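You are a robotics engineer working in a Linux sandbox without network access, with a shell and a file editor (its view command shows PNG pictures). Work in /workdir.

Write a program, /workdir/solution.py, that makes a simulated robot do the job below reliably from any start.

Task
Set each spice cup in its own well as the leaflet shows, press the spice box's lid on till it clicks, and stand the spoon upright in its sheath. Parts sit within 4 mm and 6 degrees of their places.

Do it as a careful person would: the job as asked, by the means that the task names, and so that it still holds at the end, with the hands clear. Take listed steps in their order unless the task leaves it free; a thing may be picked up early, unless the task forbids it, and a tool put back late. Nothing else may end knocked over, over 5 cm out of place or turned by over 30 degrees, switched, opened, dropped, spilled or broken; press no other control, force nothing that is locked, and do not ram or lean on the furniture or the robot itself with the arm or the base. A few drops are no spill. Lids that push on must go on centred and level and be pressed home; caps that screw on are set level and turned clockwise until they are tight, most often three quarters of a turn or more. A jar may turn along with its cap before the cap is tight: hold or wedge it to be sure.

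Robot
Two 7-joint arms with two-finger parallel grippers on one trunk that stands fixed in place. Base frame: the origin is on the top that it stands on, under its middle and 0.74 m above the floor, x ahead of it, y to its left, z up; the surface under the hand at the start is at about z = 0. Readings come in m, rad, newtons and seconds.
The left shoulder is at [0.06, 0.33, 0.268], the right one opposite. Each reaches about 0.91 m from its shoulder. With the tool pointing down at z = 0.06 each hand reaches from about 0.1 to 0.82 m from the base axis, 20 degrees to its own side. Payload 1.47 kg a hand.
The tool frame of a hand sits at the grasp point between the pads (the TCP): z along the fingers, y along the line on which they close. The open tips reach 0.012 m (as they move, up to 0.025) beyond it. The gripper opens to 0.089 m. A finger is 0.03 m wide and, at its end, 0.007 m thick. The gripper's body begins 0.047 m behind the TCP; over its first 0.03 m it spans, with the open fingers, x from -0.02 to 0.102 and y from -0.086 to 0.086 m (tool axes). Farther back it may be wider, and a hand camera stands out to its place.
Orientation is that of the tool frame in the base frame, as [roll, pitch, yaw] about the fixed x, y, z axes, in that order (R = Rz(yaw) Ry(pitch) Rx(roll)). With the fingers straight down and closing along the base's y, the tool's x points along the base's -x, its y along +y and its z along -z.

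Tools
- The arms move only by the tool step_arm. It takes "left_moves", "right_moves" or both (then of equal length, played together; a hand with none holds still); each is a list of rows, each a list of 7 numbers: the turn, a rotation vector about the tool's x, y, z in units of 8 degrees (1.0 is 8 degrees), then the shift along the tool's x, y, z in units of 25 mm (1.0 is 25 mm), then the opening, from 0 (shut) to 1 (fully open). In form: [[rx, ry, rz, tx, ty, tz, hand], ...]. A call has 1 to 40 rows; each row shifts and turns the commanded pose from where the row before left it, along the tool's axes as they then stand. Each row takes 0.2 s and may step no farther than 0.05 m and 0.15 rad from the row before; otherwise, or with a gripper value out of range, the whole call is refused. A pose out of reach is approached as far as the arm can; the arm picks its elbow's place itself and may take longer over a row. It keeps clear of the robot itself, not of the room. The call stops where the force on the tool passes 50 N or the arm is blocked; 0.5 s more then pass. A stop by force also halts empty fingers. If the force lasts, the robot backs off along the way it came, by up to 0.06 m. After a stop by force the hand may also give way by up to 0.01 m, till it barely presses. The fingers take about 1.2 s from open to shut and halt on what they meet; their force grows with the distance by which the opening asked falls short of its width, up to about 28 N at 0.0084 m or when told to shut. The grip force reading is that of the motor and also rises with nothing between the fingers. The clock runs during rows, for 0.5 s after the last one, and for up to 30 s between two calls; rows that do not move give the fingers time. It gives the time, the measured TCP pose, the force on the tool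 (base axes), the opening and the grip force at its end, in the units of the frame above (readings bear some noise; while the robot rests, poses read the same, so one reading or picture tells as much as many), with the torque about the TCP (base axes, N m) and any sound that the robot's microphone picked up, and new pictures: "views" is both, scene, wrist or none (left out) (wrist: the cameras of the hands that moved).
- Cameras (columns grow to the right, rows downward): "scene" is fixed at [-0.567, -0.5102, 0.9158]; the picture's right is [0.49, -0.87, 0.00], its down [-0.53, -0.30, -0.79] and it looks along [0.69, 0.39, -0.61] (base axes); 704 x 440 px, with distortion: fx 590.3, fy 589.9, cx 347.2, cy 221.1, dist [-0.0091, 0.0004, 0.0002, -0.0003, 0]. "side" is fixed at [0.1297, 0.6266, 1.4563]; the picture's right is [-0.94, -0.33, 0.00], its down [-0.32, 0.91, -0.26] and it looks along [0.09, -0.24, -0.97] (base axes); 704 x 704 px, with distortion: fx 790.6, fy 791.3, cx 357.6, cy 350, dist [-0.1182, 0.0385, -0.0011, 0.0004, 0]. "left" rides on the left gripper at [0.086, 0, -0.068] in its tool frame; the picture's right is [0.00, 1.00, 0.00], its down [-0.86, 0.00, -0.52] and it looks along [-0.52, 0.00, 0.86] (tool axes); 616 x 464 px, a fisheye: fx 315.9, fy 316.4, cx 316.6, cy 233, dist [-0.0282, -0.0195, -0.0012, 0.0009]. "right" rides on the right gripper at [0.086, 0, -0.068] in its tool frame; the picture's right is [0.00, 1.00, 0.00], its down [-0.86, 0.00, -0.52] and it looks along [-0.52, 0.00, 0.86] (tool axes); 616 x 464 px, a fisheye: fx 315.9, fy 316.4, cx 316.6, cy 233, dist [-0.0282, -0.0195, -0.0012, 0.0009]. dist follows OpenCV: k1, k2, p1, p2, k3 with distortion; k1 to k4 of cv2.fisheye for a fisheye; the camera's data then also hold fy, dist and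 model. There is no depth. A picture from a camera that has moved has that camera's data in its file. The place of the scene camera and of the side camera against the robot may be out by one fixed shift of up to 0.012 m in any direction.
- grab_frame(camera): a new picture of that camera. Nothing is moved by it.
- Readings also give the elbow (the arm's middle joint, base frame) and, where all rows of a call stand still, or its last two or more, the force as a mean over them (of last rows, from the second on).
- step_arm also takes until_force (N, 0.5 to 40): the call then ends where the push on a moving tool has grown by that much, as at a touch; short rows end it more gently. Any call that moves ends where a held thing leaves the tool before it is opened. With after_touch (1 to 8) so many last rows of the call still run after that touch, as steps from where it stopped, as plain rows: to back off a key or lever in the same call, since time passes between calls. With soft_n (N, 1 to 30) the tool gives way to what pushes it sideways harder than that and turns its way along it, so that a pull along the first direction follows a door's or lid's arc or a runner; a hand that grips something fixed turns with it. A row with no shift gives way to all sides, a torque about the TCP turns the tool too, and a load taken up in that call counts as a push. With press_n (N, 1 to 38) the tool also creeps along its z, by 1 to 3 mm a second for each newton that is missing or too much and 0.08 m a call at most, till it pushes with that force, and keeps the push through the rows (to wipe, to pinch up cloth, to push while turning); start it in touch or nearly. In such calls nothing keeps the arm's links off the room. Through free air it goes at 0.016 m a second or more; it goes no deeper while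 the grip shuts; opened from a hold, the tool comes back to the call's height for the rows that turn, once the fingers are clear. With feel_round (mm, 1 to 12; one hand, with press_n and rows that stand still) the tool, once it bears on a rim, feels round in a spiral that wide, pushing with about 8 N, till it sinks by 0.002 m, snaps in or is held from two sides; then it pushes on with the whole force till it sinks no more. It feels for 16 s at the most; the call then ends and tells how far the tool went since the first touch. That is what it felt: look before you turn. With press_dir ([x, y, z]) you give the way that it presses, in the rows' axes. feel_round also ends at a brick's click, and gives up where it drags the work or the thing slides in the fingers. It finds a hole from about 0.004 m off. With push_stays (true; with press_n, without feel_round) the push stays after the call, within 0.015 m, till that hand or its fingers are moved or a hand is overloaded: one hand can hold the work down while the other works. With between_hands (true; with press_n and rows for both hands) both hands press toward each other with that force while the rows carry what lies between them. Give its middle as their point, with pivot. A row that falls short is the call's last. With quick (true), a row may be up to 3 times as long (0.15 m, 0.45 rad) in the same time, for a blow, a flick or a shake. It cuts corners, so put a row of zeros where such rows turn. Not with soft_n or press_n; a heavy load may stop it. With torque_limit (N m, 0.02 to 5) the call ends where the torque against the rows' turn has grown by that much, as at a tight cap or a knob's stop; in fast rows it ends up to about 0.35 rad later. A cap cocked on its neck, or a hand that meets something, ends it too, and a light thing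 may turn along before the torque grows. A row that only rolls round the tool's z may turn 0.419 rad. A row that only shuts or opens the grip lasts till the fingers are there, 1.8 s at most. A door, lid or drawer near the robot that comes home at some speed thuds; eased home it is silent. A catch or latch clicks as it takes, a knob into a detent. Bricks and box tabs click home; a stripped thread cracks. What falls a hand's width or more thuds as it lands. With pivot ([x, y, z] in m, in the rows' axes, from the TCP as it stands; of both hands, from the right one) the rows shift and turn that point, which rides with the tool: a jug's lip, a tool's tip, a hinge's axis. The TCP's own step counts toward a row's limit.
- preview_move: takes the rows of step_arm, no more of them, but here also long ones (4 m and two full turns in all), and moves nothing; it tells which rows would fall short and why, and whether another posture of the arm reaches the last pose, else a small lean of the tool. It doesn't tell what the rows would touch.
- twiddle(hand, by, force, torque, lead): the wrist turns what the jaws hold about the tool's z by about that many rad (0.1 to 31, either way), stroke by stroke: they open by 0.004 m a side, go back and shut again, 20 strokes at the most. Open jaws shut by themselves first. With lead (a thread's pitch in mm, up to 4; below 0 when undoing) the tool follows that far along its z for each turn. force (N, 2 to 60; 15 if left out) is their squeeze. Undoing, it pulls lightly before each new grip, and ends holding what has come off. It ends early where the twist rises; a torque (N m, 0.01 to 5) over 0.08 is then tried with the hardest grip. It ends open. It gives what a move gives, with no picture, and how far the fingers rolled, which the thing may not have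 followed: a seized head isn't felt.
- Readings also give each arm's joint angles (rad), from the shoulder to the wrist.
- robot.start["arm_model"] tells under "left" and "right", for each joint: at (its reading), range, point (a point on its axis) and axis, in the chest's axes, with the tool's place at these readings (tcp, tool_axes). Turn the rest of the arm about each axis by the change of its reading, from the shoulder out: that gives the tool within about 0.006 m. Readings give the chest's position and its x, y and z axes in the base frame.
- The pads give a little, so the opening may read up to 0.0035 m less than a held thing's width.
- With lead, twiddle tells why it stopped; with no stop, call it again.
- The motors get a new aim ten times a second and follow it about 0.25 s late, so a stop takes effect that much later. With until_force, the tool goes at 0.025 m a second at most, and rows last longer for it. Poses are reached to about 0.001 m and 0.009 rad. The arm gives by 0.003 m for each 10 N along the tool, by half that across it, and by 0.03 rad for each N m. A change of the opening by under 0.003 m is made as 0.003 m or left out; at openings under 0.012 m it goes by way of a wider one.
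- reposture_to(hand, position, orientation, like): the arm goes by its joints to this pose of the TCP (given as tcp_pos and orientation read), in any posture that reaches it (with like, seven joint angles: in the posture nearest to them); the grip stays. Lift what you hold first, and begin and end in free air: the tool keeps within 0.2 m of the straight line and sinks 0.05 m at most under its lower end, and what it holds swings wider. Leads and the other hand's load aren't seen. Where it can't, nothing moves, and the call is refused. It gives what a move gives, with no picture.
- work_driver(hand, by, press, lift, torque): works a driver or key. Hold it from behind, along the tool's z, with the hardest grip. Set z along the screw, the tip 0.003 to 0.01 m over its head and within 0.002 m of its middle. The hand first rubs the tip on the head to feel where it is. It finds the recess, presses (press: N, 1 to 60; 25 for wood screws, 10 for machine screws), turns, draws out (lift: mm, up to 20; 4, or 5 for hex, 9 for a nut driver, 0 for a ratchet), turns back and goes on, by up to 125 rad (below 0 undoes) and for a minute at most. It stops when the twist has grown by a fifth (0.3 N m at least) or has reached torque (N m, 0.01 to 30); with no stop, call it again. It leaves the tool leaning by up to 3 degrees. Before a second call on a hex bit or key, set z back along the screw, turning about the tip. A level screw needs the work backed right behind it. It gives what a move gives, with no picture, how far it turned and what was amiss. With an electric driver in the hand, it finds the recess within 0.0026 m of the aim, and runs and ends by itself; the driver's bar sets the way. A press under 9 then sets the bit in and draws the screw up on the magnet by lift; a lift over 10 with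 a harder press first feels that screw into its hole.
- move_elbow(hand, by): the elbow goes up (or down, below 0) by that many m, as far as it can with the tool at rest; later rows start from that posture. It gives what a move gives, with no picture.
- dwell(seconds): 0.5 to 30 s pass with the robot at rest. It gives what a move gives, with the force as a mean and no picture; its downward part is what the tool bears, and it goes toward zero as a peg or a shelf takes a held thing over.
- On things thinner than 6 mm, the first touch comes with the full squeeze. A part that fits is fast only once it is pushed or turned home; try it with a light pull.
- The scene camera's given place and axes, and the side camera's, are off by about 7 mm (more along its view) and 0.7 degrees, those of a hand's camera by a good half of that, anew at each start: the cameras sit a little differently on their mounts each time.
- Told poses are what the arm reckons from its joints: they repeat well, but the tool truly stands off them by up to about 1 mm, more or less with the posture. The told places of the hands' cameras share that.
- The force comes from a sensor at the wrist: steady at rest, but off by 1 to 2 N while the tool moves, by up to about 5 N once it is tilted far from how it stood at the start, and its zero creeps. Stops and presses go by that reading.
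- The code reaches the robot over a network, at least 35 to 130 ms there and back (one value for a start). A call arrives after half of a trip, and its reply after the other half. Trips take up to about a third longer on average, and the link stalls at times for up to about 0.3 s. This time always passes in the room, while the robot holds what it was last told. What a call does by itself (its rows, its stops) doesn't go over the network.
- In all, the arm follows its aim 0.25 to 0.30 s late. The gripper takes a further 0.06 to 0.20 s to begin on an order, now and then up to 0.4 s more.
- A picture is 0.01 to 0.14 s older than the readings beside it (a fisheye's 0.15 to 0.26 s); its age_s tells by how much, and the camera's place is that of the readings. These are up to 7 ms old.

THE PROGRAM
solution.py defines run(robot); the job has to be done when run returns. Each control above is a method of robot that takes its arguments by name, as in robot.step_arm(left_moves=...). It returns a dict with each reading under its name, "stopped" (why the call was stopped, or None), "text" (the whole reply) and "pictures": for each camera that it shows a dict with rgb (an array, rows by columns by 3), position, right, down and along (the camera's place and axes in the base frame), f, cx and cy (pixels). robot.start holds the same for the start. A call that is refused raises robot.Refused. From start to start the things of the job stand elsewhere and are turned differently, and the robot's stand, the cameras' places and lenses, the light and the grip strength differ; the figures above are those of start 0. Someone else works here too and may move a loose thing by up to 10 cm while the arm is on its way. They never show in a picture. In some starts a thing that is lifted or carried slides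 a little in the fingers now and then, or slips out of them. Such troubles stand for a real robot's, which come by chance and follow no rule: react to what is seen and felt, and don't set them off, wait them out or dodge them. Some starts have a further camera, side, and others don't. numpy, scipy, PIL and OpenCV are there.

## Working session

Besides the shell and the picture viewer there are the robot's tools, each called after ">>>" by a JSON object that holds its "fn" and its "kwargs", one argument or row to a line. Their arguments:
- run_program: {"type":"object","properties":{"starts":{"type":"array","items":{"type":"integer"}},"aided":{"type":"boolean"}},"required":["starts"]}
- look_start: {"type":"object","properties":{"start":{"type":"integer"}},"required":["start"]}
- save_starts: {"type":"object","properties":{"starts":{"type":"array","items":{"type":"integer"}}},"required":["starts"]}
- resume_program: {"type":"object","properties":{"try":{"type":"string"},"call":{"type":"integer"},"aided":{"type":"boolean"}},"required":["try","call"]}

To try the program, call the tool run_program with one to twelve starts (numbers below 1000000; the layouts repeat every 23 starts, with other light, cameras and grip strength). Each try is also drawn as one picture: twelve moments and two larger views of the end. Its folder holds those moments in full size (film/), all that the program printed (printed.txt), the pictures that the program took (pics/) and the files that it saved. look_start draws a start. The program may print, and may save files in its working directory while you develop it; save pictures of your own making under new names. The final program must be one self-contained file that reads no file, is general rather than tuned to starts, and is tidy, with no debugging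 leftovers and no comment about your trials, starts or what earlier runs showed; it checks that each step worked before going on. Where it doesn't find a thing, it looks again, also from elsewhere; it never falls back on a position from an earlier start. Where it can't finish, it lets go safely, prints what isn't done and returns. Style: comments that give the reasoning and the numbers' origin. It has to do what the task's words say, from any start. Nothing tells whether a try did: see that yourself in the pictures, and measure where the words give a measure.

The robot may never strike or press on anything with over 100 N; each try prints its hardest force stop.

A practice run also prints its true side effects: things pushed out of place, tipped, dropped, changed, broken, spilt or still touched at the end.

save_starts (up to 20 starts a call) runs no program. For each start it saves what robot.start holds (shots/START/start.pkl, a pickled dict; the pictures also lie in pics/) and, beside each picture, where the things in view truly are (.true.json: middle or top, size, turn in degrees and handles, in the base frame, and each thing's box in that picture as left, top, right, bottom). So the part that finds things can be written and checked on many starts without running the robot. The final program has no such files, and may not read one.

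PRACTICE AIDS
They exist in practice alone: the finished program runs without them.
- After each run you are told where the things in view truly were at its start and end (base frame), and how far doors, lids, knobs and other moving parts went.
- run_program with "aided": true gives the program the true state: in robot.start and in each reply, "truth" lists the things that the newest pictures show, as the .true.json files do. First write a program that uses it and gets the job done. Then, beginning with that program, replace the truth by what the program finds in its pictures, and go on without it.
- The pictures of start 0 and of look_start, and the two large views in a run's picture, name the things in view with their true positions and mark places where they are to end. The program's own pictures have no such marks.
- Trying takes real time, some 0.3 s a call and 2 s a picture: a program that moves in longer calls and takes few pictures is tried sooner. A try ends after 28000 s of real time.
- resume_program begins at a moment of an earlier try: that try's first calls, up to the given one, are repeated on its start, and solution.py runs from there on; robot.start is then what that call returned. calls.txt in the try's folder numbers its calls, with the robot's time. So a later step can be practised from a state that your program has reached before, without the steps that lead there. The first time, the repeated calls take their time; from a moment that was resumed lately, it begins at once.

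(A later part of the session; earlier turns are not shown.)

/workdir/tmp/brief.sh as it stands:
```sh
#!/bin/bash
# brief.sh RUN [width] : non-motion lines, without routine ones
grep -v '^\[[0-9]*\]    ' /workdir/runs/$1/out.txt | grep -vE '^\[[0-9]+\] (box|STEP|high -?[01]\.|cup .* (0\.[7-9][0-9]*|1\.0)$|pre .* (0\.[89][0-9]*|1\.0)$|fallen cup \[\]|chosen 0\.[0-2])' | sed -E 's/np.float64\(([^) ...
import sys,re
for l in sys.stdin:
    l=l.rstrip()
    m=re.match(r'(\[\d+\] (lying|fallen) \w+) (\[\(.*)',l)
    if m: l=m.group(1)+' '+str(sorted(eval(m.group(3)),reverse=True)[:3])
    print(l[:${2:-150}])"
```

>>> {"fn": "run_program", "kwargs": {
  "starts": [100,101,102,103,104,105,106,107,108,109,110,111],
  "aided": true
}}

```text
start 100: the program ran to its end; ended at 535 s after 310 calls; force stops 0; side effects: none; picture: runs/029_start100/film.png
truly, at the start (base frame, m): spice box middle [0.376, 0.123, 0.02], turned -121.0 degrees; salt cup middle [0.411, 0.552, 0.021], turned 5.0 degrees; turmeric cup middle [0.281, -0.077, 0.021], turned -38.0 degrees; chilli cup middle [0.204, 0.217, 0.021], turned -134.0 degrees; cardamom cup middle [0.275, 0.443, 0.021], turned 40.0 degrees; mustard seed cup middle [0.249, 0.276, 0.021], turned -142.0 degrees; coriander cup middle [0.192, -0.112, 0.021], turned -179.0 degrees; cumin cup middle [0.236, -0.014, 0.021], turned 39.0 degrees; spice spoon middle [0.565, 0.527, 0.055], turned -169.0 degrees; spice box lid middle [0.591, 0.283, 0.027], turned -132.0 degrees; leaflet middle [0.593, -0.042, 0.133], turned -135.0 degrees
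truly, at the end (base frame, m): spice box middle [0.376, 0.123, 0.02], turned -121.0 degrees; salt cup middle [0.385, 0.135, 0.025], turned -57.0 degrees; turmeric cup middle [0.351, 0.081, 0.025], turned -72.0 degrees; chilli cup middle [0.414, 0.079, 0.025], turned -126.0 degrees; cardamom cup middle [0.449, 0.134, 0.025], turned 10.0 degrees; mustard seed cup middle [0.417, 0.19, 0.025], turned -78.0 degrees; coriander cup middle [0.353, 0.192, 0.025], turned -112.0 degrees; cumin cup middle [0.32, 0.137, 0.025], turned 128.0 degrees; spice spoon middle [0.321, 0.032, 0.055], turned -121.0 degrees; spice box lid middle [0.384, 0.136, 0.049], turned -164.0 degrees; second socket switch middle [0.316, -0.458, 0.407], turned to -7.0 degrees (shut -7.0, open 7.0)
truly, parts that move: second socket switch turns from -7 (shut) to 7 (open) degrees: -7 at the start, -7 to -7 on the way, -7 at the end
cpu 33  0 setbacks

start 101: the program ran to its end; ended at 495 s after 287 calls; force stops 0; side effects: none; picture: runs/029_start101/film.png
truly, at the start (base frame, m): spice box middle [0.391, 0.15, 0.02], turned -141.0 degrees; salt cup middle [0.588, 0.62, 0.021], turned -104.0 degrees; turmeric cup middle [0.294, -0.066, 0.021], turned 117.0 degrees; chilli cup middle [0.12, 0.018, 0.021], turned -132.0 degrees; cardamom cup middle [0.356, 0.443, 0.021], turned 20.0 degrees; mustard seed cup middle [0.267, 0.275, 0.021], turned -89.0 degrees; coriander cup middle [0.18, 0.087, 0.021], turned 10.0 degrees; cumin cup middle [0.253, 0.008, 0.021], turned 156.0 degrees; spice spoon middle [0.476, 0.49, 0.055], turned -161.0 degrees; spice box lid middle [0.598, 0.301, 0.027], turned -135.0 degrees; leaflet middle [0.56, -0.043, 0.133], turned -135.0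 degrees; spoon stand middle [0.476, 0.49, 0.014], turned -161.0 degrees
truly, at the end (base frame, m): spice box middle [0.391, 0.15, 0.02], turned -141.0 degrees; salt cup middle [0.403, 0.159, 0.025], turned -160.0 degrees; turmeric cup middle [0.352, 0.12, 0.025], turned 36.0 degrees; chilli cup middle [0.412, 0.097, 0.025], turned 138.0 degrees; cardamom cup middle [0.462, 0.136, 0.025], turned 8.0 degrees; mustard seed cup middle [0.453, 0.199, 0.025], turned -49.0 degrees; coriander cup middle [0.392, 0.223, 0.025], turned -10.0 degrees; cumin cup middle [0.342, 0.182, 0.025], turned 167.0 degrees; spice spoon middle [0.309, 0.083, 0.055], turned -141.0 degrees; spice box lid middle [0.402, 0.159, 0.049], turned -159.0 degrees; second socket switch middle [0.316, -0.458, 0.407], turned to -7.0 degrees (shut -7.0, open 7.0); spoon stand middle [0.476, 0.49, 0.014], turned -161.0 degrees
truly, parts that move: second socket switch turns from -7 (shut) to 7 (open) degrees: -7 at the start, -7 to -7 on the way, -7 at the end
cpu 31  0 setbacks

start 102: the program ran to its end; ended at 689 s after 378 calls; force stops 0; side effects: none; picture: runs/029_start102/film.png
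truly, at the start (base frame, m): spice box middle [0.345, 0.162, 0.02], turned 135.0 degrees; salt cup middle [0.394, 0.483, 0.021], turned 160.0 degrees; turmeric cup middle [0.043, 0.145, 0.021], turned -38.0 degrees; chilli cup middle [0.18, 0.055, 0.021], turned 167.0 degrees; cardamom cup middle [0.663, 0.406, 0.021], turned -48.0 degrees; mustard seed cup middle [0.087, -0.16, 0.021], turned 20.0 degrees; coriander cup middle [0.193, 0.325, 0.021], turned 70.0 degrees; cumin cup middle [0.219, -0.142, 0.021], turned 16.0 degrees; spice spoon middle [0.661, 0.501, 0.055], turned -145.0 degrees; spice box lid middle [0.55, 0.301, 0.027], turned -137.0 degrees; leaflet middle [0.557, -0.063, 0.133], turned -135.0 degrees; spoon stand middle [0.661, 0.501, 0.014], turned -145.0 degrees
truly, at the end (base frame, m): spice box middle [0.345, 0.162, 0.02], turned 135.0 degrees; salt cup middle [0.355, 0.152, 0.025], turned 104.0 degrees; turmeric cup middle [0.31, 0.197, 0.025], turned 102.0 degrees; chilli cup middle [0.294, 0.136, 0.025], turned -122.0 degrees; cardamom cup middle [0.339, 0.09, 0.025], turned 169.0 degrees; mustard seed cup middle [0.4, 0.108, 0.025], turned 45.0 degrees; coriander cup middle [0.417, 0.169, 0.025], turned 87.0 degrees; cumin cup middle [0.373, 0.214, 0.025], turned 27.0 degrees; spice spoon middle [0.269, 0.239, 0.055], turned 135.0 degrees; spice box lid middle [0.355, 0.152, 0.049], turned -166.0 degrees; second socket switch middle [0.316, -0.458, 0.407], turned to -7.0 degrees (shut -7.0, open 7.0)
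truly, parts that move: second socket switch turns from -7 (shut) to 7 (open) degrees: -7 at the start, -7 to -7 on the way, -7 at the end
cpu 45  1 setbacks

start 103: the program ran to its end; ended at 590 s after 343 calls; force stops 0; side effects: none; picture: runs/029_start103/film.png
truly, at the start (base frame, m): spice box middle [0.345, 0.175, 0.02], turned -136.0 degrees; salt cup middle [0.194, 0.254, 0.021], turned 113.0 degrees; turmeric cup middle [0.103, -0.162, 0.021], turned -69.0 degrees; chilli cup middle [0.203, 0.063, 0.021], turned -76.0 degrees; cardamom cup middle [0.425, 0.356, 0.021], turned 0.0 degrees; mustard seed cup middle [0.154, -0.077, 0.021], turned 3.0 degrees; coriander cup middle [0.333, -0.056, 0.021], turned 49.0 degrees; cumin cup middle [0.132, 0.141, 0.021], turned 66.0 degrees; spice spoon middle [0.571, 0.516, 0.055], turned -167.0 degrees; spice box lid middle [0.598, 0.3, 0.027], turned -135.0 degrees; leaflet middle [0.577, -0.043, 0.133], turned -133.0 degrees; spoon stand middle [0.571, 0.516, 0.014], turned -167.0 degrees
truly, at the end (base frame, m): spice box middle [0.345, 0.175, 0.02], turned -136.0 degrees; salt cup middle [0.356, 0.185, 0.025], turned 117.0 degrees; turmeric cup middle [0.308, 0.141, 0.025], turned -128.0 degrees; chilli cup middle [0.37, 0.123, 0.025], turned -128.0 degrees; cardamom cup middle [0.417, 0.167, 0.025], turned -18.0 degrees; mustard seed cup middle [0.401, 0.23, 0.025], turned 7.0 degrees; coriander cup middle [0.34, 0.248, 0.025], turned 47.0 degrees; cumin cup middle [0.294, 0.203, 0.025], turned 61.0 degrees; spice spoon middle [0.267, 0.1, 0.055], turned -136.0 degrees; spice box lid middle [0.355, 0.185, 0.049], turned -159.0 degrees; second socket switch middle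 [0.316, -0.458, 0.407], turned to -7.0 degrees (shut -7.0, open 7.0)
truly, parts that move: second socket switch turns from -7 (shut) to 7 (open) degrees: -7 at the start, -7 to -7 on the way, -7 at the end
cpu 36  1 setbacks

start 104: the program ran to its end; ended at 580 s after 342 calls; force stops 0; side effects: none; picture: runs/029_start104/film.png
truly, at the start (base frame, m): spice box middle [0.4, 0.14, 0.02], turned -132.0 degrees; salt cup middle [0.371, 0.473, 0.021], turned -8.0 degrees; turmeric cup middle [0.073, -0.142, 0.021], turned -1.0 degrees; chilli cup middle [0.351, -0.066, 0.021], turned -35.0 degrees; cardamom cup middle [0.197, 0.268, 0.021], turned 128.0 degrees; mustard seed cup middle [0.193, -0.029, 0.021], turned -118.0 degrees; coriander cup middle [0.144, 0.057, 0.021], turned -8.0 degrees; cumin cup middle [0.075, 0.176, 0.021], turned -11.0 degrees; spice spoon middle [0.607, 0.541, 0.055], turned -98.0 degrees; spice box lid middle [0.607, 0.298, 0.027], turned -135.0 degrees; leaflet middle [0.56, -0.069, 0.133], turned -136.0 degrees; spoon stand middle [0.607, 0.541, 0.014], turned -98.0 degrees
truly, at the end (base frame, m): spice box middle [0.4, 0.14, 0.02], turned -132.0 degrees; salt cup middle [0.41, 0.151, 0.025], turned -56.0 degrees; turmeric cup middle [0.368, 0.103, 0.025], turned -68.0 degrees; chilli cup middle [0.43, 0.09, 0.025], turned -59.0 degrees; cardamom cup middle [0.473, 0.138, 0.025], turned 143.0 degrees; mustard seed cup middle [0.453, 0.199, 0.025], turned -131.0 degrees; coriander cup middle [0.39, 0.213, 0.025], turned 25.0 degrees; cumin cup middle [0.347, 0.165, 0.025], turned 55.0 degrees; spice spoon middle [0.33, 0.061, 0.055], turned -133.0 degrees; spice box lid middle [0.41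, 0.151, 0.049], turned -159.0 degrees; second socket switch middle [0.316, -0.458, 0.407], turned to -7.0 degrees (shut -7.0, open 7.0)
truly, parts that move: second socket switch turns from -7 (shut) to 7 (open) degrees: -7 at the start, -7 to -7 on the way, -7 at the end
cpu 35  1 setbacks

start 105: the program ran to its end; ended at 580 s after 333 calls; force stops 0; side effects: none; picture: runs/029_start105/film.png
truly, at the start (base frame, m): spice box middle [0.429, 0.149, 0.02], turned -119.0 degrees; salt cup middle [0.338, 0.332, 0.021], turned 162.0 degrees; turmeric cup middle [0.308, 0.011, 0.021], turned -135.0 degrees; chilli cup middle [0.175, 0.036, 0.021], turned -38.0 degrees; cardamom cup middle [0.379, 0.521, 0.021], turned -15.0 degrees; mustard seed cup middle [0.043, -0.149, 0.021], turned -165.0 degrees; coriander cup middle [0.176, 0.241, 0.021], turned -68.0 degrees; cumin cup middle [0.083, 0.054, 0.021], turned -149.0 degrees; spice spoon middle [0.504, 0.432, 0.055], turned -164.0 degrees; spice box lid middle [0.642, 0.321, 0.027], turned -140.0 degrees; leaflet middle [0.593, -0.042, 0.133], turned -135.0 degrees; spoon stand middle [0.504, 0.432, 0.014], turned -164.0 degrees
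truly, at the end (base frame, m): spice box middle [0.429, 0.149, 0.02], turned -119.0 degrees; salt cup middle [0.438, 0.161, 0.025], turned 138.0 degrees; turmeric cup middle [0.405, 0.106, 0.025], turned 145.0 degrees; chilli cup middle [0.47, 0.106, 0.025], turned 134.0 degrees; cardamom cup middle [0.501, 0.163, 0.025], turned -63.0 degrees; mustard seed cup middle [0.468, 0.218, 0.025], turned -35.0 degrees; coriander cup middle [0.403, 0.217, 0.025], turned -89.0 degrees; cumin cup middle [0.372, 0.161, 0.025], turned 162.0 degrees; spice spoon middle [0.377, 0.056, 0.055], turned -119.0 degrees; spice box lid middle [0.437, 0.162, 0.049], turned -163.0 degrees; second socket switch middle [0.316, -0.458, 0.407], turned to -7.0 degrees (shut -7.0, open 7.0)
truly, parts that move: second socket switch turns from -7 (shut) to 7 (open) degrees: -7 at the start, -7 to -7 on the way, -7 at the end
cpu 36  2 setbacks

start 106: the program ran to its end; ended at 611 s after 350 calls; force stops 0; side effects: none; picture: runs/029_start106/film.png
truly, at the start (base frame, m): spice box middle [0.373, 0.126, 0.02], turned -137.0 degrees; salt cup middle [0.485, 0.537, 0.021], turned -108.0 degrees; turmeric cup middle [0.09, -0.161, 0.021], turned -110.0 degrees; chilli cup middle [0.251, 0.012, 0.021], turned 50.0 degrees; cardamom cup middle [0.288, 0.326, 0.021], turned -14.0 degrees; mustard seed cup middle [0.27, -0.136, 0.021], turned 45.0 degrees; coriander cup middle [0.136, 0.142, 0.021], turned 106.0 degrees; cumin cup middle [0.143, -0.076, 0.021], turned -119.0 degrees; spice spoon middle [0.623, 0.507, 0.055], turned -140.0 degrees; spice box lid middle [0.566, 0.306, 0.027], turned -140.0 degrees; leaflet middle [0.536, -0.074, 0.133], turned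 -136.0 degrees; spoon stand middle [0.623, 0.507, 0.014], turned -140.0 degrees
truly, at the end (base frame, m): spice box middle [0.373, 0.126, 0.02], turned -137.0 degrees; salt cup middle [0.384, 0.135, 0.025], turned -160.0 degrees; turmeric cup middle [0.337, 0.091, 0.025], turned -10.0 degrees; chilli cup middle [0.398, 0.073, 0.025], turned 53.0 degrees; cardamom cup middle [0.445, 0.118, 0.025], turned -32.0 degrees; mustard seed cup middle [0.431, 0.179, 0.025], turned 56.0 degrees; coriander cup middle [0.369, 0.198, 0.025], turned 101.0 degrees; cumin cup middle [0.323, 0.154, 0.025], turned -69.0 degrees; spice spoon middle [0.295, 0.053, 0.055], turned -136.0 degrees; spice box lid middle [0.384, 0.136, 0.049], turned -169.0 degrees; second socket switch middle [0.316, -0.458, 0.407], turned to -7.0 degrees (shut -7.0, open 7.0)
truly, parts that move: second socket switch turns from -7 (shut) to 7 (open) degrees: -7 at the start, -7 to -7 on the way, -7 at the end
cpu 38  2 setbacks

start 107: the program ran to its end; ended at 560 s after 315 calls; force stops 0; side effects: none; picture: runs/029_start107/film.png
truly, at the start (base frame, m): spice box middle [0.388, 0.142, 0.02], turned -136.0 degrees; salt cup middle [0.35, 0.455, 0.021], turned -131.0 degrees; turmeric cup middle [0.105, -0.039, 0.021], turned -11.0 degrees; chilli cup middle [0.159, 0.04, 0.021], turned 5.0 degrees; cardamom cup middle [0.264, 0.325, 0.021], turned 172.0 degrees; mustard seed cup middle [0.3, -0.079, 0.021], turned 27.0 degrees; coriander cup middle [0.16, 0.235, 0.021], turned -37.0 degrees; cumin cup middle [0.156, -0.106, 0.021], turned -58.0 degrees; spice spoon middle [0.503, 0.549, 0.055], turned -168.0 degrees; spice box lid middle [0.598, 0.3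, 0.027], turned -135.0 degrees; leaflet middle [0.576, -0.049, 0.133], turned -136.0 degrees; spoon stand middle [0.503, 0.549, 0.014], turned -168.0 degrees
truly, at the end (base frame, m): spice box middle [0.388, 0.142, 0.02], turned -136.0 degrees; salt cup middle [0.399, 0.152, 0.025], turned 178.0 degrees; turmeric cup middle [0.353, 0.108, 0.025], turned 15.0 degrees; chilli cup middle [0.413, 0.089, 0.025], turned 33.0 degrees; cardamom cup middle [0.461, 0.135, 0.025], turned 157.0 degrees; mustard seed cup middle [0.445, 0.196, 0.025], turned 50.0 degrees; coriander cup middle [0.384, 0.214, 0.025], turned -68.0 degrees; cumin cup middle [0.338, 0.17, 0.025], turned 10.0 degrees; spice spoon middle [0.311, 0.067, 0.055], turned -135.0 degrees; spice box lid middle [0.399, 0.152, 0.049], turned -159.0 degrees; second socket switch middle [0.316, -0.458, 0.407], turned to -7.0 degrees (shut -7.0, open 7.0); spoon stand middle [0.503, 0.549, 0.014], turned -168.0 degrees
truly, parts that move: second socket switch turns from -7 (shut) to 7 (open) degrees: -7 at the start, -7 to -7 on the way, -7 at the end
cpu 32  0 setbacks

start 108: the program ran to its end; ended at 1056 s after 518 calls; force stops 0; side effects: none; picture: runs/029_start108/film.png
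truly, at the start (base frame, m): spice box middle [0.391, 0.103, 0.02], turned 135.0 degrees; salt cup middle [0.359, 0.357, 0.021], turned 127.0 degrees; turmeric cup middle [0.234, 0.184, 0.021], turned 146.0 degrees; chilli cup middle [0.225, 0.303, 0.021], turned -79.0 degrees; cardamom cup middle [0.395, 0.431, 0.021], turned -148.0 degrees; mustard seed cup middle [0.299, -0.094, 0.021], turned -135.0 degrees; coriander cup middle [0.074, 0.138, 0.021], turned 98.0 degrees; cumin cup middle [0.211, -0.043, 0.021], turned -52.0 degrees; spice spoon middle [0.687, 0.429, 0.055], turned -137.0 degrees; spice box lid middle [0.598, 0.3, 0.027], turned -135.0 degrees; leaflet middle [0.585, -0.033, 0.133], turned -134.0 degrees
truly, at the end (base frame, m): spice box middle [0.391, 0.103, 0.02], turned 135.0 degrees; salt cup middle [0.402, 0.093, 0.025], turned 111.0 degrees; turmeric cup middle [0.356, 0.137, 0.025], turned 112.0 degrees; chilli cup middle [0.339, 0.076, 0.025], turned -77.0 degrees; cardamom cup middle [0.395, 0.431, 0.021], turned -148.0 degrees; mustard seed cup middle [0.402, -0.036, 0.021], turned -50.0 degrees; coriander cup middle [0.074, 0.138, 0.021], turned 98.0 degrees; cumin cup middle [0.211, -0.043, 0.021], turned -52.0 degrees; spice spoon middle [0.687, 0.429, 0.055], turned -137.0 degrees; spice box lid middle [0.598, 0.3, 0.027], turned -135.0 degrees; second socket switch middle [0.316, -0.458, 0.407], turned to -7.0 degrees (shut -7.0, open 7.0)
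truly, parts that move: second socket switch turns from -7 (shut) to 7 (open) degrees: -7 at the start, -7 to -7 on the way, -7 at the end
cpu 93 [516] Not done: setting the mustard seed in its well; settin 8 setbacks

start 109: the program ran to its end; ended at 535 s after 319 calls; force stops 0; side effects: none; picture: runs/029_start109/film.png
truly, at the start (base frame, m): spice box middle [0.371, 0.145, 0.02], turned 143.0 degrees; salt cup middle [0.411, 0.455, 0.021], turned 119.0 degrees; turmeric cup middle [0.214, -0.101, 0.021], turned 94.0 degrees; chilli cup middle [0.239, -0.015, 0.021], turned 137.0 degrees; cardamom cup middle [0.46, 0.569, 0.021], turned -117.0 degrees; mustard seed cup middle [0.268, 0.313, 0.021], turned 38.0 degrees; coriander cup middle [0.163, 0.249, 0.021], turned 50.0 degrees; cumin cup middle [0.075, 0.147, 0.021], turned -135.0 degrees; spice spoon middle [0.626, 0.497, 0.055], turned -152.0 degrees; spice box lid middle [0.598, 0.3, 0.027], turned -135.0 degrees; leaflet middle [0.579, -0.037, 0.133], turned -137.0 degrees; spoon stand middle [0.626, 0.497, 0.014], turned -152.0 degrees
truly, at the end (base frame, m): spice box middle [0.371, 0.145, 0.02], turned 143.0 degrees; salt cup middle [0.383, 0.135, 0.025], turned 68.0 degrees; turmeric cup middle [0.331, 0.175, 0.025], turned 155.0 degrees; chilli cup middle [0.324, 0.111, 0.025], turned 110.0 degrees; cardamom cup middle [0.375, 0.073, 0.025], turned 115.0 degrees; mustard seed cup middle [0.434, 0.098, 0.025], turned 36.0 degrees; coriander cup middle [0.443, 0.161, 0.025], turned 108.0 degrees; cumin cup middle [0.391, 0.2, 0.025], turned 170.0 degrees; spice spoon middle [0.285, 0.209, 0.055], turned 143.0 degrees; spice box lid middle [0.383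, 0.136, 0.049], turned -163.0 degrees; second socket switch middle [0.316, -0.458, 0.407], turned to -7.0 degrees (shut -7.0, open 7.0)
truly, parts that move: second socket switch turns from -7 (shut) to 7 (open) degrees: -7 at the start, -7 to -7 on the way, -7 at the end
cpu 33  0 setbacks

start 110: the program ran to its end; ended at 574 s after 312 calls; force stops 0; side effects: none; picture: runs/029_start110/film.png
truly, at the start (base frame, m): spice box middle [0.334, 0.082, 0.02], turned -46.0 degrees; salt cup middle [0.523, 0.573, 0.021], turned -62.0 degrees; turmeric cup middle [0.104, -0.036, 0.021], turned -9.0 degrees; chilli cup middle [0.078, 0.079, 0.021], turned 128.0 degrees; cardamom cup middle [0.322, 0.34, 0.021], turned -113.0 degrees; mustard seed cup middle [0.025, -0.131, 0.021], turned 120.0 degrees; coriander cup middle [0.194, -0.125, 0.021], turned -11.0 degrees; cumin cup middle [0.206, 0.211, 0.021], turned -56.0 degrees; spice spoon middle [0.602, 0.396, 0.055], turned -162.0 degrees; spice box lid middle [0.527, 0.229, 0.027], turned -140.0 degrees; leaflet middle [0.581, -0.042, 0.133], turned -134.0 degrees; spoon stand middle [0.602, 0.396, 0.014], turned -162.0 degrees
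truly, at the end (base frame, m): spice box middle [0.334, 0.082, 0.02], turned -46.0 degrees; salt cup middle [0.324, 0.092, 0.025], turned -132.0 degrees; turmeric cup middle [0.368, 0.047, 0.025], turned 135.0 degrees; chilli cup middle [0.386, 0.108, 0.025], turned 65.0 degrees; cardamom cup middle [0.342, 0.154, 0.025], turned 137.0 degrees; mustard seed cup middle [0.279, 0.139, 0.025], turned -71.0 degrees; coriander cup middle [0.262, 0.077, 0.025], turned -54.0 degrees; cumin cup middle [0.306, 0.031, 0.025], turned -137.0 degrees; spice spoon middle [0.407, 0.005, 0.055], turned -58.0 degrees; spice box lid middle [0.324, 0.093, 0.049], turned 175.0 degrees; second socket switch middle [0.316, -0.458, 0.407], turned to -7.0 degrees (shut -7.0, open 7.0)
truly, parts that move: second socket switch turns from -7 (shut) to 7 (open) degrees: -7 at the start, -7 to -7 on the way, -7 at the end
cpu 33  1 setbacks

start 111: the program ran to its end; ended at 823 s after 439 calls; force stops 0; side effects: none; picture: runs/029_start111/film.png
truly, at the start (base frame, m): spice box middle [0.398, 0.132, 0.02], turned -147.0 degrees; salt cup middle [0.213, 0.42, 0.021], turned -138.0 degrees; turmeric cup middle [0.046, -0.096, 0.021], turned -156.0 degrees; chilli cup middle [0.13, 0.046, 0.021], turned 58.0 degrees; cardamom cup middle [0.447, 0.393, 0.021], turned 107.0 degrees; mustard seed cup middle [0.2, 0.223, 0.021], turned 131.0 degrees; coriander cup middle [0.233, -0.037, 0.021], turned -19.0 degrees; cumin cup middle [0.123, -0.175, 0.021], turned -70.0 degrees; spice spoon middle [0.604, 0.516, 0.055], turned -166.0 degrees; spice box lid middle [0.598, 0.3, 0.027], turned -135.0 degrees; leaflet middle [0.594, -0.026, 0.133], turned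 -137.0 degrees; spoon stand middle [0.604, 0.516, 0.014], turned -166.0 degrees
truly, at the end (base frame, m): spice box middle [0.398, 0.132, 0.02], turned -147.0 degrees; salt cup middle [0.41, 0.139, 0.025], turned 175.0 degrees; turmeric cup middle [0.356, 0.106, 0.025], turned -94.0 degrees; chilli cup middle [0.413, 0.076, 0.025], turned -41.0 degrees; cardamom cup middle [0.467, 0.11, 0.025], turned 74.0 degrees; mustard seed cup middle [0.464, 0.175, 0.025], turned -169.0 degrees; coriander cup middle [0.407, 0.205, 0.025], turned 14.0 degrees; cumin cup middle [0.354, 0.17, 0.025], turned -2.0 degrees; spice spoon middle [0.307, 0.075, 0.055], turned -147.0 degrees; spice box lid middle [0.41, 0.14, 0.049], turned -160.0 degrees; second socket switch middle [0.316, -0.458, 0.407], turned to -7.0 degrees (shut -7.0, open 7.0)
truly, parts that move: second socket switch turns from -7 (shut) to 7 (open) degrees: -7 at the start, -7 to -7 on the way, -7 at the end
cpu 61  2 setbacks
```

```bash
cd /workdir
for s in 102 103 104 105 106 110 111; do echo == $s; bash tmp/brief.sh 029_start$s 130 | grep -E 'Setback|MOVED' | cut -c1-120 | head -8; done; echo == 108;  bash tmp/brief.sh 029_start108 130 | grep -v detour | head -24
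```

```text
== 102
[121] Setback: the turmeric slipped out of the fingers.
[135] MOVED fallen turmeric [0.1954 0.1427 0.026 ] 90 0.82
[144] MOVED fallen turmeric [0.1956 0.1426 0.026 ] 90 0.81
[330] MOVED in hand lid [-0.5, 0.1, 1.6, 0.0, -1.8, 7.0]
== 103
[97] Setback: the chilli is not where it was.
== 104
[121] Setback: the turmeric is not where it was.
[328] MOVED in hand spoon [-0.0, -0.1, 1.6, 0.0, 6.9, -34.4]
== 105
[145] Setback: the mustard seed slipped out of the fingers.
[182] Setback: the cardamom is not where it was.
== 106
[54] Setback: the salt is not where it was.
[243] Setback: the coriander slipped out of the fingers.
== 110
[125] Setback: the mustard seed is not where it was.
== 111
[77] Setback: the salt slipped out of the fingers.
[94] Setback: the salt slipped out of the fingers.
[108] MOVED fallen salt [0.4156 0.344  0.026 ] 90 0.76
[117] MOVED fallen salt [0.4155 0.3431 0.026 ] 90 0.78
[148] MOVED fallen salt [0.3353 0.3299 0.026 ] 90 0.79
[157] MOVED fallen salt [0.3355 0.3297 0.026 ] 90 0.78
[303] MOVED in hand cardamom [0.0, 0.0, -1.6, 0.0, 0.0, 0.0]
== 108
[71] chosen 0.43 0 15 0.0 0.07
[75] pre chilli [-1.3  0.3] 0.17
[75] Setback: the chilli is not where it was.
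[83] chosen 0.47 0 20 0.0 0.07
[110] Setback: the chilli slipped out of the fingers.
[173] Setback: the mustard seed slipped out of the fingers.
[179] strays [[0.403, -0.037, 0.026]]
[254] strays []
[276] strays []
[276] Setback: the mustard seed is not found.
[282] strays [[0.402, -0.037, 0.026]]
[358] strays []
[380] strays []
[380] Setback: the mustard seed is not found.
[386] strays [[0.402, -0.037, 0.026]]
[399] fallen cup [(0.31, 0.81, 1.0, 80), (0.3, 0.8, 1.0, 81)]
[399] MOVED fallen mustard seed [ 0.4357 -0.0393  0.0168] 80 0.81
[411] Setback: the right arm was stopped: stopped in row 5 (right hand): the arm was blocked (forearm on something outside); the c
[413] Setback: the right arm was stopped: stopped in row 2 (right hand): the arm was blocked (forearm on something outside); the c
[417] strays [[0.402, -0.037, 0.026]]
[494] strays []
[516] strays []
[516] Setback: the mustard seed is not found.
[516] Not done: setting the mustard seed in its well; setting the cardamom in its well; setting the cumin in its well; setting the
```

```bash
cd /workdir; wc -l src/*.py; cat src/a_head.py src/b_view.py
```

```text
  149 src/a_head.py
  239 src/b_view.py
  254 src/c_find.py
  296 src/d_arm.py
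  242 src/e_table.py
  575 src/f_job.py
 1755 total
"""Fill the spice box as its leaflet shows, press its lid on and stand the spoon in its sheath.

The hand cameras find everything. Their mounts are first calibrated on the box, and each part is
then measured again just before it is taken, while it is held and after it is let go, by fitting
its known shape to the picture. Lengths are in m and angles in rad, in the base frame. A part's
place is six numbers: the middle of its foot, its turn, and its tilt as a rotation vector's x and y.
"""
from collections import namedtuple
from contextlib import suppress
from copy import copy
from functools import partial
from itertools import product

import cv2
import numpy as np
from scipy import ndimage
from scipy.optimize import least_squares, linear_sum_assignment, minimize
from scipy.spatial.transform import Rotation

DEG = np.pi / 180
UPRIGHT_ENOUGH = 4 * DEG  # of the 6 degrees allowed; the rest is for the error of the measure

# The leaflet's steps in their order. Well 0 is the one next to the sheath and the others follow
# anticlockwise, as in its picture "from above"; None is the middle well.
WELLS = {"salt": None, "chilli": 1, "turmeric": 0, "mustard seed": 3, "cardamom": 2,
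         "cumin": 5, "coriander": 4}

# Colours as log(red/green), log(blue/green) and log brightness, each less that of the table top
# in the same picture, which cancels the camera's exposure and colour cast.
SPICE_TINTS = {"salt": (0.24, 0.12, 0.78), "chilli": (1.2, 0.02, -0.12),
               "turmeric": (0.55, -1.0, 0.41), "mustard seed": (0.33, 0.11, -0.58),
               "cardamom": (0.03, -0.49, 0.19), "cumin": (0.52, -0.19, -0.15),
               "coriander": (0.35, -0.19, 0.5)}
WOOD_TINT = (0.55, -0.26)
GREY_TINT = np.array([0.22, 0.13])

# Sizes of the parts, measured in calibrated pictures and by touch.
CUP_R, CUP_H, CUP_RIM = 0.026, 0.042, (0.0253, 0.0263)  # the rim's crest and its outer edge
CUP_FOOT_R, SPICE_R = 0.0225, 0.024
WELL_PITCH, WELL_R, WELL_TOP = 0.064, 0.0279, 0.022
BOX_R, BOX_SHOULDER, RIM_R, RIM_TOP = 0.103, 0.0265, 0.0976, 0.0305
SHEATH_OUT, SHEATH_R, SHEATH_HOLE_R, SHEATH_TOP = 0.121, 0.011, 0.0081, 0.0405
FLOOR = 0.004  # of the wells, the sheath and the hole in the spoon's stand
LID_R, LID_RING, LID_H, KNOB_R, KNOB_TOP = 0.105, (0.0877, 0.1026), 0.0317, 0.014, 0.054
LID_REST, LID_HOME = 0.0235, 0.022  # its foot's height, loose on the box and after the click
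STAND_HALF, STAND_H = 0.0217, 0.028
HANDLE_R, HANDLE_L, SPOON_L = 0.0045, 0.0775, 0.101
BOWL_HALF_W, BOWL_HALF_L, BOWL_FACE, BOWL_DEPTH = 0.0093, 0.012, -0.002, 0.0055

# The hand. The fingers swing on a linkage, so their tips pass the TCP by more as they close.
FULL_OPENING = 0.089
TIP_BY_WIDTH = ([0.0, 0.022, 0.053, 0.067, 0.089], [0.0245, 0.025, 0.0226, 0.0196, 0.0125])
FINGER_HALF, TIP_THICK = 0.015, 0.007
TIP_LENGTH, FINGER_THICK = 0.009, 0.0125  # behind its thin tip a finger steps out to this


class Setback(Exception):
    """A step went amiss in a way that a new try may mend."""


class Unseen(Setback):
    """A held part cannot be made out in the picture."""


class Slip(Setback):
    def __init__(self, name, place):
        super().__init__(f"the {name} slipped out of the fingers")
        self.name, self.place = name, place


def unit(angle):
    return np.stack([np.cos(angle), np.sin(angle)], -1)


def wrap(angle):
    return (angle + np.pi) % (2 * np.pi) - np.pi


def distance(a, b):
    """Distance on the table's plane."""
    return np.linalg.norm(np.asarray(a)[..., :2] - np.asarray(b)[..., :2], axis=-1)


def tip_reach(width):
    return float(np.interp(width, *TIP_BY_WIDTH))


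def upright(centre, height=0.0, turn=0.0):
    return np.array([*centre[:2], height, turn, 0.0, 0.0])


def raised(place, by):
    return place + [0, 0, by, 0, 0, 0]


def tilted(foot, axis, turn=0.0):
    """The place of a part whose own z points along the axis."""
    hinge = unit(np.arctan2(axis[0], -axis[1]))
    return np.array([*foot, turn, *(hinge * np.arctan2(np.hypot(*axis[:2]), axis[2]))])


def frame(place):
    """The origin and the axes of a part at that place."""
    tilt, turn = Rotation.from_rotvec([[*place[4:6], 0], [0, 0, place[3]]]).as_matrix()
    return place[:3], tilt @ turn


def tilt_of(place):
    return np.hypot(*place[4:6])


def tilts_for(place, yaw):
    """How far a part is tilted toward yaw (-90 to 270 degrees), and how far to the right of it."""
    axis = frame(place)[1][:, 2]
    return (np.pi / 2 - np.arctan2(axis[2], axis[:2] @ unit(yaw)),
            np.arcsin(np.clip(axis[:2] @ unit(yaw - np.pi / 2), -1, 1)))


def put(points, origin, axes):
    return origin + points @ axes.T


def well_centre(box, well):
    """The box's turn is the direction of its sheath."""
    return box[:2] + (0 if well is None else WELL_PITCH * unit(box[3] + well * 60 * DEG))


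def sheath_centre(box):
    return box[:2] + SHEATH_OUT * unit(box[3])


def ring(radius, height, centre=(0.0, 0.0), count=None):
    """Points round a level circle, anticlockwise from above."""
    count = count or int(np.clip(radius * 1800, 32, 120))
    spokes = radius * unit(np.arange(count) * 2 * np.pi / count)
    return np.c_[spokes + centre[:2], np.full(count, height)]


def disc(radius, height, centre=(0.0, 0.0)):
    return np.vstack([ring(radius * part, height, centre, 12) for part in (0.35, 0.7, 1.0)])


def cylinder(radius, bottom, top, centre=(0.0, 0.0)):
    return np.vstack([ring(radius, height, centre, 16) for height in (bottom, top)])


def block(xs, ys, zs):
    """Points throughout a block, as the grid of the given coordinates."""
    return np.stack(np.meshgrid(xs, ys, zs), -1).reshape(-1, 3)

# ------------------------------------------------------------------------------------ pictures

class View:
    """One picture of a hand camera, with what is needed to measure in it.

    The camera's pose comes from that of the TCP and from mount, its place and rotation vector in
    the tool's axes. mount is the hand's own array, so a calibration also improves older pictures.
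    """

    def __init__(self, picture, mount, tcp, axes, width):
        self.picture, self.mount, self.tcp, self.axes = picture, mount, tcp, axes
        self.focal, self.centre = (picture["f"], picture["fy"]), (picture["cx"], picture["cy"])
        rgb = np.asarray(picture["rgb"], np.float32)
        self.layers = {"grey": rgb.mean(2), "white": rgb.min(2)}
        self.clear = self._mask_hand(width)
        light = np.log(self.layers["grey"] + 4)  # the 4 keeps noise in black from counting
        self.layers["grain"] = (cv2.GaussianBlur(light, (0, 0), 1)
                                - cv2.GaussianBlur(light, (0, 0), 3))

        soft = cv2.GaussianBlur(rgb, (0, 0), 1.0) + 4
        tint = np.log(np.dstack([soft[..., 0] / soft[..., 1], soft[..., 2] / soft[..., 1],
                                 soft.mean(2)]))
        green = (self.clear & (tint[..., 0] < -0.1) & (tint[..., 1] > -0.4)
                 & (tint[..., 0] + tint[..., 1] < -0.24))
        self.tint = tint - np.median(tint[green if green.sum() > 500 else self.clear], 0)
        # Glare takes the table's colour part of the way to grey, but never off that line.
        greyness = self.tint[..., :2] @ GREY_TINT / (GREY_TINT @ GREY_TINT)
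        aside = np.linalg.norm(self.tint[..., :2] - greyness[..., None] * GREY_TINT, axis=2)
        self.layers["table"] = (np.clip((0.8 - greyness) / 0.25, 0, 1)
                                * np.clip((0.2 - aside) / 0.08, 0, 1)).astype(np.float32)
        self.layers["thing"] = 1 - 2 * self.layers["table"]
        # From -1 to 1, with 0 halfway between the warmth (red over blue) of table and wood.
        warmth = (self.tint[..., 0] - self.tint[..., 1]) / (WOOD_TINT[0] - WOOD_TINT[1])
        self.layers["wood"] = np.clip(4 * warmth - 2, -1, 1)

    @property
    def eye(self):
        return put(self.mount[:3], self.tcp, self.axes)

    def _bend(self, angle):
        """OpenCV's fisheye model, whose polynomial would fold back beyond the lens's field."""
        return angle * np.polyval([*self.picture["dist"][3::-1], 1], np.minimum(angle, 1.3) ** 2)

    def project(self, points, mount=None):
        """Pixels (column, row) of points."""
        mount = self.mount if mount is None else mount
        seen = (points - self.tcp) @ self.axes - mount[:3]
        seen = seen @ Rotation.from_rotvec(mount[3:]).as_matrix()
        off = np.maximum(np.hypot(seen[..., 0], seen[..., 1]), 1e-9)
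        scale = self._bend(np.arctan2(off, seen[..., 2])) / off
        return seen[..., :2] * scale[..., None] * self.focal + self.centre

    def rays(self, pixels):
        """The directions in which pixels look."""
        flat = (pixels - self.centre) / self.focal
        off, angles = np.maximum(np.linalg.norm(flat, axis=1), 1e-9), np.linspace(0, 1.3, 200)
        angle = np.interp(off, self._bend(angles), angles)
        seen = np.c_[flat * (np.sin(angle) / off)[:, None], np.cos(angle)]
        return Rotation.from_rotvec(self.mount[3:]).apply(seen) @ self.axes.T

    def unmasked(self):
        """The same picture for measuring a held part, which may come right up to the fingers."""
        view = copy(self)
        view.clear = np.ones_like(self.clear)
        return view

    def masked(self, bodies, clear=None):
        """The clear pixels, less those covered by convex bodies (each given by points)."""
        mask = (self.clear if clear is None else clear).astype(np.uint8)
        for body in bodies:
            cv2.fillConvexPoly(mask, cv2.convexHull(self.project(body).astype(np.int32)), 0)
        return mask > 0

    def _mask_hand(self, width):
        """Pixels that show neither the hand nor the black corners outside the lens's circle."""
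        rows, columns = np.indices(self.layers["grey"].shape)
        right, down = (columns - self.centre[0]) / self.focal[0], (rows - self.centre[1]) / self.focal[1]
        inside = (np.hypot(right, down) < 0.96) & (down < 0.56)  # the hand's body fills the rest
        tip, bodies = tip_reach(width), []
        for side in (1, -1):
            # Fingertip, finger and linkage as (outer thickness, front, back), 3 mm oversize.
            for out, front, back in ((0.010, 0.003, -0.021), (0.017, -0.018, -0.05),
                                     (0.05, -0.04, -0.07)):
                part = block([-0.018, 0.018], side * (width / 2 + np.array([-0.002, out])),
                             [tip + front, tip + back])
                bodies.append(put(part, self.tcp, self.axes))
        return self.masked(bodies, inside)

    def values(self, layer, pixels, order=1):
        return ndimage.map_coordinates(layer, [pixels[..., 1], pixels[..., 0]], order=order, cval=0)

    def tint_at(self, points):
        """The median colour at those of the points that are in view; None if most are not."""
        pixels = self.project(points)
        shown = self.values(self.clear, pixels, 0)
        if shown.mean() < 0.5:
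            return None
        columns, rows = pixels[shown].round().astype(int).T
        return np.median(self.tint[rows, columns], 0)


# An edge is a closed loop of points, the layer to look in and what the layer does there going
# outward: "rise", "fall", "step" (either of them) or "ridge" (a thin bright line).
Edge = namedtuple("Edge", "points layer kind")
Fit = namedtuple("Fit", "x quality shown")


def match_edge(view, edge, pixels, clear, reach):
    """Search across a projected edge, by up to reach pixels, for where the picture has it.

    Returns for each point the outward direction, the pixel found, whether the point is in view
    and whether an edge was there.
    """
    along = np.roll(pixels, -1, 0) - np.roll(pixels, 1, 0)
    along /= np.linalg.norm(along, axis=1, keepdims=True) + 1e-9
    outward = np.c_[-along[:, 1], along[:, 0]]
    steps = np.arange(-reach - 3, reach + 3.01, 0.25)
    lines = pixels[:, None] + steps[:, None] * outward[:, None]
    profile = np.mean([view.values(view.layers[edge.layer], lines + s * along[:, None])
                       for s in (-1, 0, 1)], 0)
    if edge.kind == "ridge":
        answer = -16 * ndimage.gaussian_filter1d(profile, 4, axis=1, order=2)
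    else:
        slope = 4 * ndimage.gaussian_filter1d(profile, 3, axis=1, order=1)
        answer = {"rise": slope, "fall": -slope, "step": abs(slope)}[edge.kind]
    peaks = (answer >= np.roll(answer, 1, 1)) & (answer >= np.roll(answer, -1, 1))
    nearness = np.exp(-0.5 * (steps / reach) ** 2) * (abs(steps) <= reach)
    rated = answer * peaks * nearness
    best, index = rated.argmax(1), np.arange(len(pixels))
    shown = view.values(clear, pixels, 0) & view.values(clear, lines[index, best], 0)
    # Noise alone gives up to about 1.5 grey levels a pixel.
    return outward, lines[index, best], shown, shown & (rated[index, best] > 1.5)


def fit_edges(views, edges, start, slack, place=frame, hidden=(), reaches=(8, 4, 2.5)):
    """Adjust the numbers x till a part's edges, put at place(x), lie on those in the pictures.

    slack says how far each number may well be from its start, 0 to keep it. Six more numbers, if
    there are any, are the camera's mount. What lies behind the hidden bodies is left out. The
    quality is the share of the points in view that end within a pixel of an edge.
    """
    start, slack = np.array(start, float), np.array(slack, float)
    scale = np.diag(slack)[slack > 0]
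    masks = [view.masked(hidden) for view in views]
    points = np.vstack([edge.points for edge in edges])
    ends = np.cumsum([len(edge.points) for edge in edges])[:-1]

    def drawn(y):
        x = start + y @ scale
        placed = put(points, *place(x))
        return [view.project(placed, x[6:] if len(x) > 6 else None) for view in views]

    def misses(y, matches):
        return np.concatenate([((pixels - found) * outward).sum(1)[hit]
                               for pixels, (outward, found, _, hit) in zip(drawn(y), matches)])

    def terms(y, matches, noise):
        miss = misses(y, matches) / noise  # Cauchy's loss lets stray edges count for little
        return np.r_[np.sign(miss) * np.sqrt(np.log1p(miss ** 2)), y]

    y = np.zeros(len(scale))
    for reach in reaches:
        matches = []
        for view, mask, pixels in zip(views, masks, drawn(y)):
            found = [match_edge(view, edge, loop, mask, reach)
                     for edge, loop in zip(edges, np.split(pixels, ends))]
            matches.append([np.concatenate(column) for column in zip(*found)])
        y = least_squares(terms, y, args=(matches, max(0.4, reach / 6)),
                          xtol=1e-4, ftol=1e-4, max_nfev=25).x
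    shown = np.concatenate([match[2] for match in matches])
    quality = (abs(misses(y, matches)) < 1).sum() / max(shown.sum(), 1)
    return Fit(start + y @ scale, quality, shown.mean())


def fit_cover(views, bodies, starts, slack, place=frame, hidden=(), layer="wood"):
    """As fit_edges, but moves convex bodies to cover where the layer is above zero and little else.

    It goes on from the best of the starts. The quality is the share of such pixels in what the
    bodies cover, less their share in the fringe round it.
    """
    scale = np.diag(slack)[np.array(slack) > 0]
    scores = [view.layers[layer] * view.masked(hidden) for view in views]

    def covers(x):
        placed = place(x)
        for view, score in zip(views, scores):
            cover = np.zeros(score.shape, np.uint8)
            for body in bodies:
                corners = (16 * view.project(put(body, *placed))).astype(np.int32)
                cv2.fillConvexPoly(cover, cv2.convexHull(corners), 1, shift=4)
            yield score, cover

    def gain(x):
        return sum(cv2.mean(score, cover)[0] * cv2.countNonZero(cover)
                   for score, cover in covers(x))

    start, y = max(starts, key=gain), np.zeros(len(scale))
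    for size in (1.0, 0.25):
        simplex = np.vstack([y, y + size * np.eye(len(y))])
        # Going as far as the slack costs as much as ten pixels.
        y = minimize(lambda y: 10 * y @ y - gain(start + y @ scale), y, method="Nelder-Mead",
                     options={"initial_simplex": simplex, "xatol": 0.01, "fatol": 1}).x
    inside, outside = [], []
    for score, cover in covers(start + y @ scale):
        inside.extend(score[cover > 0])
        outside.extend(score[cv2.dilate(cover, np.ones((9, 9))) > cv2.dilate(cover, None)])
    shares = [np.sum(np.greater(each, 0)) / max(np.count_nonzero(each), 1)
              for each in (inside, outside)]
    return Fit(start + y @ scale, shares[0] - shares[1],
               np.count_nonzero(inside) / max(len(inside), 1))


def round_patches(view, height, inner, outer, cell):
    """Places, best first, where a band of radii (inner) is no table but a wider band (outer) is.

    The picture is laid flat on the plane at that height first, so that circles there are round.
    """
    eye = view.eye
    span = 1.6 * (eye[2] - height)  # out to 58 degrees off the vertical; flatter views smear
    ticks = np.arange(-span, span, cell)
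    grid = np.stack(np.meshgrid(eye[0] + ticks, eye[1] + ticks, indexing="ij"), -1)
    pixels = view.project(np.dstack([grid, np.full(grid.shape[:2], height)]))
    shown = view.values(view.clear, pixels, 0).astype(np.float32)
    table = view.values(view.layers["table"], pixels) * shown
    size = int(outer[1] / cell)
    radius = cell * np.hypot(*np.mgrid[-size:size + 1, -size:size + 1])

    def share(band):
        kernel = ((radius >= band[0]) & (radius <= band[1])).astype(np.float32)
        part, whole = (cv2.filter2D(layer, -1, kernel / kernel.sum(), borderType=0)
                       for layer in (table, shown))
        return part / np.maximum(whole, 1e-3), whole

    (within, seen), (around, _) = share(inner), share(outer)
    score = (around - within) * (seen > 0.55) * (distance(grid, eye) < span)
    score = cv2.GaussianBlur(score, (0, 0), 1.5)  # so that a flat peak has one highest cell
    peaks = (score == ndimage.maximum_filter(score, 2 * size)) & (score > 0.25)
    return grid[peaks][np.argsort(-score[peaks])]
```

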